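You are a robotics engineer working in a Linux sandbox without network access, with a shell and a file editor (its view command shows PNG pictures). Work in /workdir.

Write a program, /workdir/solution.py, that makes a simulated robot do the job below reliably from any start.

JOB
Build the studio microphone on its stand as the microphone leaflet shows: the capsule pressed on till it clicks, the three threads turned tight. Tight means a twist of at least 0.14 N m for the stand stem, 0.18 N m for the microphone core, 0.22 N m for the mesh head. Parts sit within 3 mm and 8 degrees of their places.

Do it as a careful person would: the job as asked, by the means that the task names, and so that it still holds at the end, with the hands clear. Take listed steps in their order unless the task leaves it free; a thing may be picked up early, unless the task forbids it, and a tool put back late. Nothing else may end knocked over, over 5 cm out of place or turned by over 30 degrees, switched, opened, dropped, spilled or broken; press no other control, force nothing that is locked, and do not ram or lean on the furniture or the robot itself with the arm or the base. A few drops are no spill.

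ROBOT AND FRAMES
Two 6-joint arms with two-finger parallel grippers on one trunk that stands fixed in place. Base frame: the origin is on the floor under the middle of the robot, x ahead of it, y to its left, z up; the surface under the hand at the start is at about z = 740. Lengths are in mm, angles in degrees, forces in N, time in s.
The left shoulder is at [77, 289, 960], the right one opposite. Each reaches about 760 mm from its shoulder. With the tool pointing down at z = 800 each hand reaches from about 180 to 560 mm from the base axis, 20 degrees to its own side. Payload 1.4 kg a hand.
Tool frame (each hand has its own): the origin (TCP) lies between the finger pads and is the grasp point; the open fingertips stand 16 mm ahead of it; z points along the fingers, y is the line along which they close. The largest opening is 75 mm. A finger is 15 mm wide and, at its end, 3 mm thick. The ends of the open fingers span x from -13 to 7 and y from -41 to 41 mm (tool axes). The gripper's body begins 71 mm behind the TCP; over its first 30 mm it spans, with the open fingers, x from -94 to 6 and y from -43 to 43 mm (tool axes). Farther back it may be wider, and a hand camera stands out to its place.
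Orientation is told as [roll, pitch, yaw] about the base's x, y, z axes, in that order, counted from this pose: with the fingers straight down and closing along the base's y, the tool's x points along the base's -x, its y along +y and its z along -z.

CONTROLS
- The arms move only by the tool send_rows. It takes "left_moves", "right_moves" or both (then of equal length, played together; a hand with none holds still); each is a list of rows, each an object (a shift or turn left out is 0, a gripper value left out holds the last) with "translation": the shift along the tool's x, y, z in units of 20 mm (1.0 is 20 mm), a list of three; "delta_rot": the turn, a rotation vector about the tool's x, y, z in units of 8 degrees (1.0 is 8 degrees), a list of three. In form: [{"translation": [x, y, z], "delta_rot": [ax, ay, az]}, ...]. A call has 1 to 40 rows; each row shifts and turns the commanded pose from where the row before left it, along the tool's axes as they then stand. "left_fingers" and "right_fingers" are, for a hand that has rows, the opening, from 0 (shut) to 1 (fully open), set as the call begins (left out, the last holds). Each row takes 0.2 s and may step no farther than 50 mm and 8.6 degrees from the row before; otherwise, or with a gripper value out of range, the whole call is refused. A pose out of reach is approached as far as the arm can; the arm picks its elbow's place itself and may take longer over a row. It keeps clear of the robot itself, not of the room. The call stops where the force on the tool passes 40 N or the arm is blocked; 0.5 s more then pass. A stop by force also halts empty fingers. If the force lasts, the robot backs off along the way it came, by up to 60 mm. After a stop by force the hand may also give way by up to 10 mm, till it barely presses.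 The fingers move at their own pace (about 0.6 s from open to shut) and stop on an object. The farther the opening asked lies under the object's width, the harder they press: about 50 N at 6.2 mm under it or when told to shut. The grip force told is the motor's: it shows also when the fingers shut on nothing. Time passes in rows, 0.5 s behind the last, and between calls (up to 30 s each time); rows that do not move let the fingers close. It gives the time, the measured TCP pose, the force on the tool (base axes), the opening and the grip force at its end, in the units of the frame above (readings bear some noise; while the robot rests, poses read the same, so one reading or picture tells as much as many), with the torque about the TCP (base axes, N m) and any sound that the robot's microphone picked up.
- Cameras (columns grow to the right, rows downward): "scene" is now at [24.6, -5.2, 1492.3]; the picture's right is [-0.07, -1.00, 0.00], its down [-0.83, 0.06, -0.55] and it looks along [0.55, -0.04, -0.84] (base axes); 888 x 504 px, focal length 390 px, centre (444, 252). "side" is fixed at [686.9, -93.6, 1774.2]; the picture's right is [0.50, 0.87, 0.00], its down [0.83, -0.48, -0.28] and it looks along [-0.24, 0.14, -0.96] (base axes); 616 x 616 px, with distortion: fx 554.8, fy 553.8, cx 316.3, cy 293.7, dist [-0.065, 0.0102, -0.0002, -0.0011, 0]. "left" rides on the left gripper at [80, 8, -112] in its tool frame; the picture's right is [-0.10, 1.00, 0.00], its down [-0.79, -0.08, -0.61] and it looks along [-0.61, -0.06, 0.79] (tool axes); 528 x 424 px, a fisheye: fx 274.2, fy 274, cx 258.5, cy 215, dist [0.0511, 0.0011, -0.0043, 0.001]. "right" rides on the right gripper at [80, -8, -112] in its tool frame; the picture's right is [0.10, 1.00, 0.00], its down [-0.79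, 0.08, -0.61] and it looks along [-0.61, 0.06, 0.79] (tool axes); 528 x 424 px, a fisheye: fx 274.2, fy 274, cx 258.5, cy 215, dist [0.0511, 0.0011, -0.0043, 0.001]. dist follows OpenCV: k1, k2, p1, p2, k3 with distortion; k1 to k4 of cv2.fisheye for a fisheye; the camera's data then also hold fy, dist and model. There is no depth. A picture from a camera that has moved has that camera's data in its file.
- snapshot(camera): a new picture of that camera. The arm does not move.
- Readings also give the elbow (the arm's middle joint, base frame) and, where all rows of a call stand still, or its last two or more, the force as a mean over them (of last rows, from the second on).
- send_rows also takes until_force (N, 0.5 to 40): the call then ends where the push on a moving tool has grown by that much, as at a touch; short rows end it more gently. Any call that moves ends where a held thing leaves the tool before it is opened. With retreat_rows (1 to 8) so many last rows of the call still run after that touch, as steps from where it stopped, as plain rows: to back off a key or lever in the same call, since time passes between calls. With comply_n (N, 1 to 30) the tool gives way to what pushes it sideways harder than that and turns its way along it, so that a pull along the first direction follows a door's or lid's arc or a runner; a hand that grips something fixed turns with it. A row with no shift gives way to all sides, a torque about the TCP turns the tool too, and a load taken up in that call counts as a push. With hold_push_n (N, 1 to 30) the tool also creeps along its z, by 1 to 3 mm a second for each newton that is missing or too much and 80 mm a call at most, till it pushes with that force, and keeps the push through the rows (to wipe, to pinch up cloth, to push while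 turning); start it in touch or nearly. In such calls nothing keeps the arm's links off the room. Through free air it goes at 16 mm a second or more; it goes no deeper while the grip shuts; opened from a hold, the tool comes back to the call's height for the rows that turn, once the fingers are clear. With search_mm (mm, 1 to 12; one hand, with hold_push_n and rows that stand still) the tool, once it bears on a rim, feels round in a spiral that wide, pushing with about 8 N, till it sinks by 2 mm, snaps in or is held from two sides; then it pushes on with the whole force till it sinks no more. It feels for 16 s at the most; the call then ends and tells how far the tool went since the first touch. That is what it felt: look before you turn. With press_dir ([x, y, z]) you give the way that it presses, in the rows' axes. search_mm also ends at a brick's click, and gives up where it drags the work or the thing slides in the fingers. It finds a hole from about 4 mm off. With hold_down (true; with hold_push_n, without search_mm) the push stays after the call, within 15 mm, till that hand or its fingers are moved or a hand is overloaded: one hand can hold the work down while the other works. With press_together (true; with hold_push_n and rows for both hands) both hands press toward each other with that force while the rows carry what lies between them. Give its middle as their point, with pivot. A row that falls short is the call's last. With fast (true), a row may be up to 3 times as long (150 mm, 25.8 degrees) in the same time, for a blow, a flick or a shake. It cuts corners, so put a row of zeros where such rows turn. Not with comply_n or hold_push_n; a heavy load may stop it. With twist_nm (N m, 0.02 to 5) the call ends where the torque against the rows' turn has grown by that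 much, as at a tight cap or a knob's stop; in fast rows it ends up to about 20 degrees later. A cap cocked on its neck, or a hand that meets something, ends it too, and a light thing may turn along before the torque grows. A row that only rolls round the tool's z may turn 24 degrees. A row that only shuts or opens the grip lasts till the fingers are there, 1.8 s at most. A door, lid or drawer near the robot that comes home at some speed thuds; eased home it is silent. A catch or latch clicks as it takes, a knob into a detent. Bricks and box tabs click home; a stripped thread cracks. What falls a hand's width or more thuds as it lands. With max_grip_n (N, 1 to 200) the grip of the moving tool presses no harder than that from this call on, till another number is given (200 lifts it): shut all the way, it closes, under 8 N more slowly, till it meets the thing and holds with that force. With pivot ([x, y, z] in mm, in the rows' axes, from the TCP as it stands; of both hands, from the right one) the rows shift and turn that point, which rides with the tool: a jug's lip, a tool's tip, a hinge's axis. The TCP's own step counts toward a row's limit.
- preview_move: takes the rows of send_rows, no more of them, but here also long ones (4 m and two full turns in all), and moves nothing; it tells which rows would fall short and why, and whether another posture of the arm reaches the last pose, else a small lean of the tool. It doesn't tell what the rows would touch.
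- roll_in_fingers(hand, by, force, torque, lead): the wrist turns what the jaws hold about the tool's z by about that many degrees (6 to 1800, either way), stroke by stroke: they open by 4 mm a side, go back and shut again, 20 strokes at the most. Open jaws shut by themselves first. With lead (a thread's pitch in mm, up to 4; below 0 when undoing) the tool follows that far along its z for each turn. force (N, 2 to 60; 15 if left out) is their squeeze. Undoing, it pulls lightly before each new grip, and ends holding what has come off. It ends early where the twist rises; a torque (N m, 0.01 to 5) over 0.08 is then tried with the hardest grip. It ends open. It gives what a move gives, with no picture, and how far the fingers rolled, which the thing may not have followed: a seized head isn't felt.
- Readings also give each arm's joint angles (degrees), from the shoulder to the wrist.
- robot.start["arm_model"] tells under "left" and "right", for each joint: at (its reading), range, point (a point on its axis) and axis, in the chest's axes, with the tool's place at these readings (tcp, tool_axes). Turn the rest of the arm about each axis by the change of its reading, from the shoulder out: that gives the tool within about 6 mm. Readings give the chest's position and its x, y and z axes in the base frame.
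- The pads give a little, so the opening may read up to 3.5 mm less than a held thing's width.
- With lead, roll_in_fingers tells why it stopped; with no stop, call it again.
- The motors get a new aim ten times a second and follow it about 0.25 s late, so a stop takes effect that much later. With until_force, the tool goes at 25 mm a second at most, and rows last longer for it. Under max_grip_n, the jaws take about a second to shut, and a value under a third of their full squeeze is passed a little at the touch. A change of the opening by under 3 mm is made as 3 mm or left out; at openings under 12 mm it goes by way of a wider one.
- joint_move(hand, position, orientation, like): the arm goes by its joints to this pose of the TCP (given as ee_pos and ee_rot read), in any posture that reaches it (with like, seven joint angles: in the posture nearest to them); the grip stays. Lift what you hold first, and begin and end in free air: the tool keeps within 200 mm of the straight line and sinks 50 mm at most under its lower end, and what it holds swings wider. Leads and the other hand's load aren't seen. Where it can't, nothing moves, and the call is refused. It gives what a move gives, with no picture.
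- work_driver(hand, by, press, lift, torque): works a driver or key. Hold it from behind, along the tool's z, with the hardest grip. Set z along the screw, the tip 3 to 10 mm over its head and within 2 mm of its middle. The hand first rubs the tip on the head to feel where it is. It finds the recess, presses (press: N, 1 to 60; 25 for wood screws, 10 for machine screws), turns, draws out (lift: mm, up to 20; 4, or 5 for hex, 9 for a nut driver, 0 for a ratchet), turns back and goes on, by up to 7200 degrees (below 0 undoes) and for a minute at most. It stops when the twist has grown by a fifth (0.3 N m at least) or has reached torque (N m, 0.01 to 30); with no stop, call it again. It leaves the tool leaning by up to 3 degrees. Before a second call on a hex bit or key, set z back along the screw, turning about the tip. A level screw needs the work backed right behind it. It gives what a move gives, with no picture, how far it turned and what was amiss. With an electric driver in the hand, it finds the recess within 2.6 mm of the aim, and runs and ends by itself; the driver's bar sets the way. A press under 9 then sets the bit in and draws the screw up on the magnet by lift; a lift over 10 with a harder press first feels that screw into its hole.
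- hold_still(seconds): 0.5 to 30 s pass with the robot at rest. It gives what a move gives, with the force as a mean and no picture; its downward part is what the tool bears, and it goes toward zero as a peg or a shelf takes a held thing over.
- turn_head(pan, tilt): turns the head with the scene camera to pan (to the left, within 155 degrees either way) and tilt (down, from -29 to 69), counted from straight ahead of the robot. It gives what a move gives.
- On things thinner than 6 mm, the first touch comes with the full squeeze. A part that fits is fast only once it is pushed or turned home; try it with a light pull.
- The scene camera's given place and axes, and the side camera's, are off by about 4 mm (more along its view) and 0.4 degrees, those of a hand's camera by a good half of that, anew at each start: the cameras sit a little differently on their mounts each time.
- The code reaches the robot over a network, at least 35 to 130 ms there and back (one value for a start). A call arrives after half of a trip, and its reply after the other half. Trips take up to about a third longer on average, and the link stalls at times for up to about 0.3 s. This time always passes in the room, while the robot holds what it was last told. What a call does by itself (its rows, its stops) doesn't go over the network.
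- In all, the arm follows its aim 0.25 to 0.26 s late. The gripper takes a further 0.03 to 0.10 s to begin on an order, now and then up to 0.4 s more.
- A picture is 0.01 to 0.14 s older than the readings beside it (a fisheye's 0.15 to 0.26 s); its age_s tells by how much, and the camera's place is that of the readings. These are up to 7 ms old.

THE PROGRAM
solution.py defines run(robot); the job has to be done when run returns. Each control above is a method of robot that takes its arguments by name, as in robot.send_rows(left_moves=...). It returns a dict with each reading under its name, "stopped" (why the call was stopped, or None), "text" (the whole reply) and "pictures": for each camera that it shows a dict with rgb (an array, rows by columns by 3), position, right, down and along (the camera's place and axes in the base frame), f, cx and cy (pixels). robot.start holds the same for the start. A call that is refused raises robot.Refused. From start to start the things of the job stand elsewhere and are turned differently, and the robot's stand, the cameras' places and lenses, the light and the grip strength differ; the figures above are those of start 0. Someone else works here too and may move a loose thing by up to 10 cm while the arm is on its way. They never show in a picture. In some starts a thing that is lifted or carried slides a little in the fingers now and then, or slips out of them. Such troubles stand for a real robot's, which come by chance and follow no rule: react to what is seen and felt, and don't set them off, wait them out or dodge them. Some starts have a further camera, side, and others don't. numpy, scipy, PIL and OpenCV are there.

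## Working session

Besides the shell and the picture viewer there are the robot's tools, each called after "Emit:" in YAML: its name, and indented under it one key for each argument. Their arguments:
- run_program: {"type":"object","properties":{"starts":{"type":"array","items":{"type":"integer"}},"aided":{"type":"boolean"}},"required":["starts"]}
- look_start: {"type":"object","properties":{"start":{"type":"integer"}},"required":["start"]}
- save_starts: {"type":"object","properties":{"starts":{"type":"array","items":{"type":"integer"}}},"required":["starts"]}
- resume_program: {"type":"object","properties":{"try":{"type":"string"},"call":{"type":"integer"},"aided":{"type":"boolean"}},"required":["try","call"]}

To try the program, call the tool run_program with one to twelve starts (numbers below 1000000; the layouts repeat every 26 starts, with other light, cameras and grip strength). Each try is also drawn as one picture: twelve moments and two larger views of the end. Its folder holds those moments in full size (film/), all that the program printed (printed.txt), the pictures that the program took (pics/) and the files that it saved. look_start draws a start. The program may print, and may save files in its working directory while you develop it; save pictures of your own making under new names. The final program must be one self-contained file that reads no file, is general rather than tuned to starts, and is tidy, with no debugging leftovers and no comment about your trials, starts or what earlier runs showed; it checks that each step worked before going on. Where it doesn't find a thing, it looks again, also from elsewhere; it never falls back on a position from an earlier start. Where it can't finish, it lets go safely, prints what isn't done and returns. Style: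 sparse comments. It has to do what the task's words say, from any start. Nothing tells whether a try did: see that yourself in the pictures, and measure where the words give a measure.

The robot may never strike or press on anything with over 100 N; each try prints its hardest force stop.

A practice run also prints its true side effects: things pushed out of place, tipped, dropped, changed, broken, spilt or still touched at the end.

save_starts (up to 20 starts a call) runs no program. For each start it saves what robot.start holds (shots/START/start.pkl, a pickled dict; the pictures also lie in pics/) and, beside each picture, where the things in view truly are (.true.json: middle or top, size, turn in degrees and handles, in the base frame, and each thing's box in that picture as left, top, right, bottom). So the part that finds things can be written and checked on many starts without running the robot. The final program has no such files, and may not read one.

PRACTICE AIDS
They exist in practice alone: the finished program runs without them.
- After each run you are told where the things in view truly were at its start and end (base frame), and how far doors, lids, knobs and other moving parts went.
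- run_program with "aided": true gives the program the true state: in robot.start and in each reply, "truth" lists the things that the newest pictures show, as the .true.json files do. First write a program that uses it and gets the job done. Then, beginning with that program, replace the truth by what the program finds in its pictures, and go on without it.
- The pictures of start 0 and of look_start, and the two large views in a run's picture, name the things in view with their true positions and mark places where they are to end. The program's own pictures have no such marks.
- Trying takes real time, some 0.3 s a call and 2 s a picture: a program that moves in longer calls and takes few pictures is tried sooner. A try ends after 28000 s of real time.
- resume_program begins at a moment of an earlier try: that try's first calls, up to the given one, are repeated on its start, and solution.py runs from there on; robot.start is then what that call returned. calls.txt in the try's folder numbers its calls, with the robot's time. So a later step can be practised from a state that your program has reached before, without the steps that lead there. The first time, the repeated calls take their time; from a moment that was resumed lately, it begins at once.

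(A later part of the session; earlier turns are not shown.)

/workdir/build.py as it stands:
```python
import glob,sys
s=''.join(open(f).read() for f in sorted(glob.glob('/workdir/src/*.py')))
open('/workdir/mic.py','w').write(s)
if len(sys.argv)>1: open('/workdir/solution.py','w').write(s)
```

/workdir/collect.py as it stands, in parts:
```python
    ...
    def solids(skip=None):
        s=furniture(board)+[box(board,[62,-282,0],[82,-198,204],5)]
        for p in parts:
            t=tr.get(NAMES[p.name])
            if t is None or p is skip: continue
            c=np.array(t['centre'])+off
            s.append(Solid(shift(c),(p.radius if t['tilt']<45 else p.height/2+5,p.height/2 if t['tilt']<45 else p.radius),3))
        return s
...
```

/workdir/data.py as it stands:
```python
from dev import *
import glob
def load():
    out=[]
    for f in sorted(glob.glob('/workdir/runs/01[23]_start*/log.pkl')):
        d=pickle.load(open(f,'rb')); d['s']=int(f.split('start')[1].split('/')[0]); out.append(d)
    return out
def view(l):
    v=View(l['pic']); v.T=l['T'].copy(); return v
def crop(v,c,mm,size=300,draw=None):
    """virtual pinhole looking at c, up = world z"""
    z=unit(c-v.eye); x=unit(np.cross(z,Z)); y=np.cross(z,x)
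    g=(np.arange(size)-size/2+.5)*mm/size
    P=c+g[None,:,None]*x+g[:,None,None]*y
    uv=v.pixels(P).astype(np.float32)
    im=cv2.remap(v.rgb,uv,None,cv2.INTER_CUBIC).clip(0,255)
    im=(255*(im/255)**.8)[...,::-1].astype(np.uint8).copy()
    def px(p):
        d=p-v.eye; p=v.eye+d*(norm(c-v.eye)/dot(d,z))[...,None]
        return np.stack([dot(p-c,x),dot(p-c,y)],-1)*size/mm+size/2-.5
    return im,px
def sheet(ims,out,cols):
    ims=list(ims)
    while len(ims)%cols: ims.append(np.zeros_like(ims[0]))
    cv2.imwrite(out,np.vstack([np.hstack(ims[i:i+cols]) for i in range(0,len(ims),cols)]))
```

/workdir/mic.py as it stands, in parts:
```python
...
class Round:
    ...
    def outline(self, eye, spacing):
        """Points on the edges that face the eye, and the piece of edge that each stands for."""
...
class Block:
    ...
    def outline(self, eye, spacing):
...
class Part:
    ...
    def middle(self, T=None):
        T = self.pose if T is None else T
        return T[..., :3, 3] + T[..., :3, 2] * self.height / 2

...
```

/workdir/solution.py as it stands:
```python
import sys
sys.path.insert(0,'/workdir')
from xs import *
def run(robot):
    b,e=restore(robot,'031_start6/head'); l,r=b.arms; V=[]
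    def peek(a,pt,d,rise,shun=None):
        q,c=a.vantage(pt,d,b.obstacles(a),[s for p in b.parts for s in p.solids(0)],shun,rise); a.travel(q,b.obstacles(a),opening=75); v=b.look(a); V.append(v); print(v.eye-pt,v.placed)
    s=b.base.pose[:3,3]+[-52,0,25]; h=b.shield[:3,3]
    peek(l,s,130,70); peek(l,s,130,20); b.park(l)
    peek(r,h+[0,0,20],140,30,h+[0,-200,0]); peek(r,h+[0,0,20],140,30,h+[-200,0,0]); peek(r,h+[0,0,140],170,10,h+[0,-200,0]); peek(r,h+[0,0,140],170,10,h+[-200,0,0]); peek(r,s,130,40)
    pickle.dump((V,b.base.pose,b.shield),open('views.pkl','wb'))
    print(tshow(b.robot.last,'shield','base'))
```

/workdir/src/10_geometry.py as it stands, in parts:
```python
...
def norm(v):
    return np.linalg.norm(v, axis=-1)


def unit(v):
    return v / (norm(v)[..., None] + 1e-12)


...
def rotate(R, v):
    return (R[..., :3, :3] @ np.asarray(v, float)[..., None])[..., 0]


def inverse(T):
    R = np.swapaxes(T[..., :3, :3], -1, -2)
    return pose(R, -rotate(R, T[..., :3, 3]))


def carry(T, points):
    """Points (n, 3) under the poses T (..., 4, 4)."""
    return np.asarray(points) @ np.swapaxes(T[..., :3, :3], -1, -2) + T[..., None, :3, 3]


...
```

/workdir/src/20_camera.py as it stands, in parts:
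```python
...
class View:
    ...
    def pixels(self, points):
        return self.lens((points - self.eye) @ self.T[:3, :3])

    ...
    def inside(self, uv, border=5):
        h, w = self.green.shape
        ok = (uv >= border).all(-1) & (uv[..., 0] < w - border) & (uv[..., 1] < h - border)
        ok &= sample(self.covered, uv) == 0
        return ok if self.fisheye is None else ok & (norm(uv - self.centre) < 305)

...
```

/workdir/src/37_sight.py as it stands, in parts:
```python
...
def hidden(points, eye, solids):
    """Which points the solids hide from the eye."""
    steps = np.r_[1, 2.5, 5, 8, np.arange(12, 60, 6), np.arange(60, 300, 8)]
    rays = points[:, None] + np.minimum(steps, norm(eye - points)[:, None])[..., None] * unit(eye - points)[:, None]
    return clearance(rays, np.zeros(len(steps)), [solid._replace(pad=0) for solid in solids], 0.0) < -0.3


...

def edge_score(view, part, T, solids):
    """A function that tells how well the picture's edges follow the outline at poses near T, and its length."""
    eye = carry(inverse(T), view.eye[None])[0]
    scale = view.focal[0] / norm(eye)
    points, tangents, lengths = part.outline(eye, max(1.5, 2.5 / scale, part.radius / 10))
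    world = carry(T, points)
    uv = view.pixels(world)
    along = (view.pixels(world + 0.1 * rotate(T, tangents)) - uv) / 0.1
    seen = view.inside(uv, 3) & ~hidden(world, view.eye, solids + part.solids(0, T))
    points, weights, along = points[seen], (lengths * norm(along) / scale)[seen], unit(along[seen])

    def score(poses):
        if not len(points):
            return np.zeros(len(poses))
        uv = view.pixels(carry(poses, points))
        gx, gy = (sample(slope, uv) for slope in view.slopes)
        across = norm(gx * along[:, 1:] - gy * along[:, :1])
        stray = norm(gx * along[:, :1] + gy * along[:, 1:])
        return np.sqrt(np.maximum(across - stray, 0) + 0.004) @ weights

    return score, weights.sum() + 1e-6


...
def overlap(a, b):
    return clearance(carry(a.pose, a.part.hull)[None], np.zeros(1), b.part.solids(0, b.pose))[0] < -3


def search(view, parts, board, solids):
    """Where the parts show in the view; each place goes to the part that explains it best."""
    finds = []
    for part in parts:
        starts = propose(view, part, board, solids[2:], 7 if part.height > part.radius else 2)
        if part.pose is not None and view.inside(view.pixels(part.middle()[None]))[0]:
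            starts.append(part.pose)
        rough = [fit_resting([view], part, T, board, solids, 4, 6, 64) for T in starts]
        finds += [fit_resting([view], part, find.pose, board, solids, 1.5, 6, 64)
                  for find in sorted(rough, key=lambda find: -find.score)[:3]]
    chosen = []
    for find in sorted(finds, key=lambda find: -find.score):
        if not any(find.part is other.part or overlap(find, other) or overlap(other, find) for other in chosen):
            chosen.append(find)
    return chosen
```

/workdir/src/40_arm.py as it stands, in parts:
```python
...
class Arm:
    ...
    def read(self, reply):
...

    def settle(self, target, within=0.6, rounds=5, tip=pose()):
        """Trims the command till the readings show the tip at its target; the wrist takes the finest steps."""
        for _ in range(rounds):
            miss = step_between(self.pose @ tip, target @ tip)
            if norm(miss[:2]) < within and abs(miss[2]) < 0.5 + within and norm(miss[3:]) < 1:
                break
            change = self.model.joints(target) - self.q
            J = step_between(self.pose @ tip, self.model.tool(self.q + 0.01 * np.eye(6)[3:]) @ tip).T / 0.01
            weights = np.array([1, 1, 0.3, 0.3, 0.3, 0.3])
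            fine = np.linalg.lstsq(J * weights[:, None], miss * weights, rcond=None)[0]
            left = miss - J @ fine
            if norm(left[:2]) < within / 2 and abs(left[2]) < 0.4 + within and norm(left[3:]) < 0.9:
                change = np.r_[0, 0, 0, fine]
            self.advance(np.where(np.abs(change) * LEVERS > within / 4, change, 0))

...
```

```bash
cd /workdir; sed -i 's/rounds=5, tip=pose()):/rounds=5, tip=np.eye(4)):/' src/40_arm.py; python3 build.py; python3 t28.py
```

```text
{'stand stem': 199, 'rubber damper': 251, 'microphone core': 197, 'sleeve': 269, 'trim ring': 242, 'capsule': 386, 'mesh head': 266, 'pop shield': 233} 2.9653470516204834
 0 [480. -70.] | r lean 70 w 12 z 103 c 0.0+0.2 | r lean 70 w 12 z 105 c 0.0+0.2
 1 [480.  30.] | l lean 80 w 12 z 103 c 1.2+0.3 | l lean 80 w 12 z 101 c 1.1+0.4 | r lean 70 w 12 z 103 c 0.0+0.2 | r lean 70 w 12 z 105 c 0.0+0.2
 2 [430.  30.] | l lean 70 w 12 z 91 c 0.9+1.3 | l lean 70 w 12 z 103 c 1.0+1.3 | r lean 70 w 12 z 103 c 0.0+1.3 | r lean 70 w 12 z 105 c 0.0+1.3
 3 [530.  30.] | r lean 70 w 12 z 103 c 0.0+0.2 | r lean 70 w 12 z 105 c 0.0+0.2
 7 [430. -20.] | r lean 70 w 12 z 103 c 0.0+1.3 | r lean 70 w 12 z 105 c 0.0+1.3
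 9 [530.  80.] | l lean 80 w 12 z 101 c 0.3+0.1 | l lean 80 w 12 z 103 c 0.3+0.1 | r lean 70 w 12 z 103 c 0.0+0.2 | r lean 70 w 12 z 105 c 0.0+0.2
10 [ 530. -120.] | r lean 70 w 12 z 103 c 0.0+0.1 | r lean 70 w 12 z 105 c 0.0+0.1
12 [480. -20.] | r lean 70 w 12 z 103 c 0.0+0.2 | r lean 70 w 12 z 105 c 0.0+0.2
13 [ 430. -120.] | r lean -40 w 7 z 108 c 0.3+0.4 | r lean -50 w 7 z 107 c 0.3+0.4
15 [480.  80.] | l lean 70 w 12 z 103 c 0.2+0.2 | l lean 70 w 12 z 105 c 0.2+0.2 | r lean 70 w 12 z 103 c 0.0+0.3 | r lean 70 w 12 z 105 c 0.0+0.3
16 [430. -70.] | r lean -40 w 7 z 108 c 0.4+0.8 | r lean -40 w 7 z 96 c 0.3+0.8
18 [530. -20.] | r lean 70 w 12 z 103 c 0.0+0.2 | r lean 70 w 12 z 105 c 0.0+0.2
19 [580. -70.] | r lean 70 w 12 z 103 c 0.0+0.1 | r lean 70 w 12 z 105 c 0.0+0.1
21 [530. -70.] | r lean 70 w 12 z 103 c 0.0+0.1 | r lean 70 w 12 z 105 c 0.0+0.1
```

```bash
cd /workdir; python3 - <<'E'
def sub(f,*pairs):
    s=open(f).read()
    for a,b in zip(pairs[::2],pairs[1::2]):
        assert a in s,(f,a); s=s.replace(a,b)
    open(f,'w').write(s)
f='src/37_sight.py'
s=open(f).read(); a=s.index('def edge_score'); b=s.index('    def score(poses):\n        if not len(points)')
s=s[:a]+'''def edge_score(view, part, T, solids, focus=None):
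    """A function that tells how well the picture's edges follow the outline at poses near T, and its length."""
    scale = view.focal[0] / norm(part.middle(T) - view.eye)
    points, pieces = part.outline(carry(inverse(T), [view.eye])[0], max(1.5, 2.5 / scale, part.radius / 10))
    world = carry(T, points)
    uv = view.pixels(world)
    along = (view.pixels(world + 0.1 * rotate(T, pieces)) - uv) / 0.1
    seen = view.inside(uv, 3) & ~hidden(world, view.eye, solids + part.solids(T))
    weights = norm(along) / scale / (1 if focus is None else 1 + (norm(world - focus) / 40) ** 2)
    points, weights, along = points[seen], weights[seen], unit(along[seen])

'''+s[b:]
s=s.replace('part.solids(0, T)','part.solids(T)').replace('b.part.solids(0, b.pose)','b.part.solids(b.pose)').replace('solids[2:]','solids')
open(f,'w').write(s)
E
python3 build.py; python3 - <<'E'
import sys; sys.path.insert(0,'/workdir')
from data import *
D=load(); print([d['s'] for d in D]); d=D[0]; print(d.keys(), d['off'])
for l in d['log']: print(l.keys(), l['cam'], l['T'][:3,3])
E
cat collect.py
```

```text
[0, 3, 1, 11, 13, 14, 18, 2, 20, 21, 4, 41, 5]
dict_keys(['start', 'board', 'off', 'log', 's']) [1.5 1.9 0. ]
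dict_keys(['cam', 'pic', 'truth', 'T']) scene [  23.6    0.1 1490.9]
dict_keys(['cam', 'pic', 'T', 'q', 'cmd', 'opening', 'truth', 'what', 'tool']) left [ 343.   326.9 1059.6]
dict_keys(['cam', 'pic', 'T', 'q', 'cmd', 'opening', 'truth', 'what', 'tool']) left [ 415.4  136.7 1001.2]
dict_keys(['cam', 'pic', 'T', 'q', 'cmd', 'opening', 'truth', 'what', 'tool']) left [383.3 192.4 939.6]
dict_keys(['cam', 'pic', 'T', 'q', 'cmd', 'opening', 'truth', 'what', 'tool']) left [237.6  77.5 897. ]
dict_keys(['cam', 'pic', 'T', 'q', 'cmd', 'opening', 'truth', 'what', 'tool']) left [194.5 179.1 933.2]
dict_keys(['cam', 'pic', 'T', 'q', 'cmd', 'opening', 'truth', 'what', 'tool']) left [312.7 287.8 888.2]
dict_keys(['cam', 'pic', 'T', 'q', 'cmd', 'opening', 'truth', 'what', 'tool']) left [469.5 426.4 910.3]
dict_keys(['cam', 'pic', 'T', 'q', 'cmd', 'opening', 'truth', 'what', 'tool']) left [538.2 282.  850.1]
dict_keys(['cam', 'pic', 'T', 'q', 'cmd', 'opening', 'truth', 'what', 'tool']) left [470.3 149.8 905.7]
dict_keys(['cam', 'pic', 'T', 'q', 'cmd', 'opening', 'truth', 'what', 'tool']) left [572.8 274.3 851.3]
dict_keys(['cam', 'pic', 'T', 'q', 'cmd', 'opening', 'truth', 'what', 'tool']) right [ 295.2 -422.2 1062.1]
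dict_keys(['cam', 'pic', 'T', 'q', 'cmd', 'opening', 'truth', 'what', 'tool']) right [ 415.  -275.8 1007.1]
dict_keys(['cam', 'pic', 'T', 'q', 'cmd', 'opening', 'truth', 'what', 'tool']) right [ 332.7 -294.6  930.1]
dict_keys(['cam', 'pic', 'T', 'q', 'cmd', 'opening', 'truth', 'what', 'tool']) right [ 221.  -145.1  886.3]
dict_keys(['cam', 'pic', 'T', 'q', 'cmd', 'opening', 'truth', 'what', 'tool']) right [ 453.  -180.9  940.2]
dict_keys(['cam', 'pic', 'T', 'q', 'cmd', 'opening', 'truth', 'what', 'tool']) right [500.7 -80.9 850.1]
dict_keys(['cam', 'pic', 'T', 'q', 'cmd', 'opening', 'truth', 'what', 'tool']) right [329.9 -86.2 952.5]
dict_keys(['cam', 'pic', 'T', 'q', 'cmd', 'opening', 'truth', 'what', 'tool']) right [ 306.5 -266.5  907.3]
import sys
sys.path.insert(0,'/workdir')
from dev import *
def run(robot):
    robot=Spy(robot); np.set_printoptions(precision=1)
    board,arms,pic=begin(robot); tr=truth(robot.last); tr0=dict(truth(robot.start)); tr0.update(tr); tr=tr0
    off=board[:3,3]-(np.round(np.array(tr['pop shield']['centre'])+[-72,240,0],-1))*[1,1,0]-[0,0,752]; print(off)
    log=[dict(cam='scene',pic=pic,truth=tr.copy(),T=View(pic).T)]
    base=board[:3,3]+[10,0,0]; parts=make_parts()
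    def solids(skip=None):
        s=furniture(board)+[box(board,[62,-282,0],[82,-198,204],5)]
        for p in parts:
            t=tr.get(NAMES[p.name])
            if t is None or p is skip: continue
            c=np.array(t['centre'])+off
            s.append(Solid(shift(c),(p.radius if t['tilt']<45 else p.height/2+5,p.height/2 if t['tilt']<45 else p.radius),3))
        return s
    def look(a,what):
        r=robot.snapshot(camera=a.side); pic=r['pictures'][a.side]; v=View(pic); T=a.pose; tr.update(truth(r))
        g1=a.model.learn_mount(v,a.opening); g2=a.model.learn_place(v,a.q,board,base,1.0)
        if g1 is None or g2 is None: print(what,a.side,g1 is not None,g2 is not None)
        log.append(dict(cam=a.side,pic=pic,T=v.T.copy(),q=a.q,cmd=a.command,opening=a.opening,truth=tr.copy(),what=what,tool=a.pose))
    for h,sg in(('left',1),('right',-1)):
        a=arms[h]; mine=[p for p in parts[1:] if (tr[NAMES[p.name]]['centre'][1]>0)==(sg>0)]
        for y,d in((sg*170,400),(0,330)):
            q=a.vantage(board[:3,3]+[0,y,0],d,solids(parts[0]))
            if q is None: print('no vantage'); continue
            a.travel(q,solids()); look(a,'survey')
        for p in mine:
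            shun=None
            for d in(230,170):
                c=np.array(tr[NAMES[p.name]]['centre'])+off
                q=a.vantage(c,d,solids(p),shun)
                if q is None: print('no vantage',p.name,d); continue
                try: a.travel(q,solids())
                except Trouble as e: print(e,a.reply['text'][:300]); continue
                look(a,p.name); shun=log[-1]['T'][:3,3]
        a.travel(a.chain.joints(pose(TOOL_DOWN,PARK[h])),solids())
    pickle.dump(dict(start=robot.start,board=board,off=off,log=log),open('log.pkl','wb'))
```

```bash
cd /workdir; ls; ls src; wc -l src/*
```

```text
__pycache__
build.py
collect.py
colours.pkl
data.py
dev.py
fing.npy
fits.pkl
kin.py
mic.py
mont.py
old
ov.py
pics
runs
shots
solution.py
src
start0
t1.py
t10.py
t11.py
t12.py
t13.py
t14.py
t15.py
t16.py
t17.py
t18.py
t2.py
t20.py
t21.py
t22.py
t23.py
t24.py
t25.py
t26.py
t27.py
t28.py
t3.py
t4.py
t5.py
t6.py
t7.py
t8.py
t9.py
vis0.py
x_stem.py
xs.py
10_geometry.py
20_camera.py
30_parts.py
35_room.py
37_sight.py
40_arm.py
50_grasp.py
60_bench.py
  208 src/10_geometry.py
  219 src/20_camera.py
  180 src/30_parts.py
   72 src/35_room.py
  224 src/37_sight.py
  317 src/40_arm.py
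  136 src/50_grasp.py
   80 src/60_bench.py
 1436 total
```

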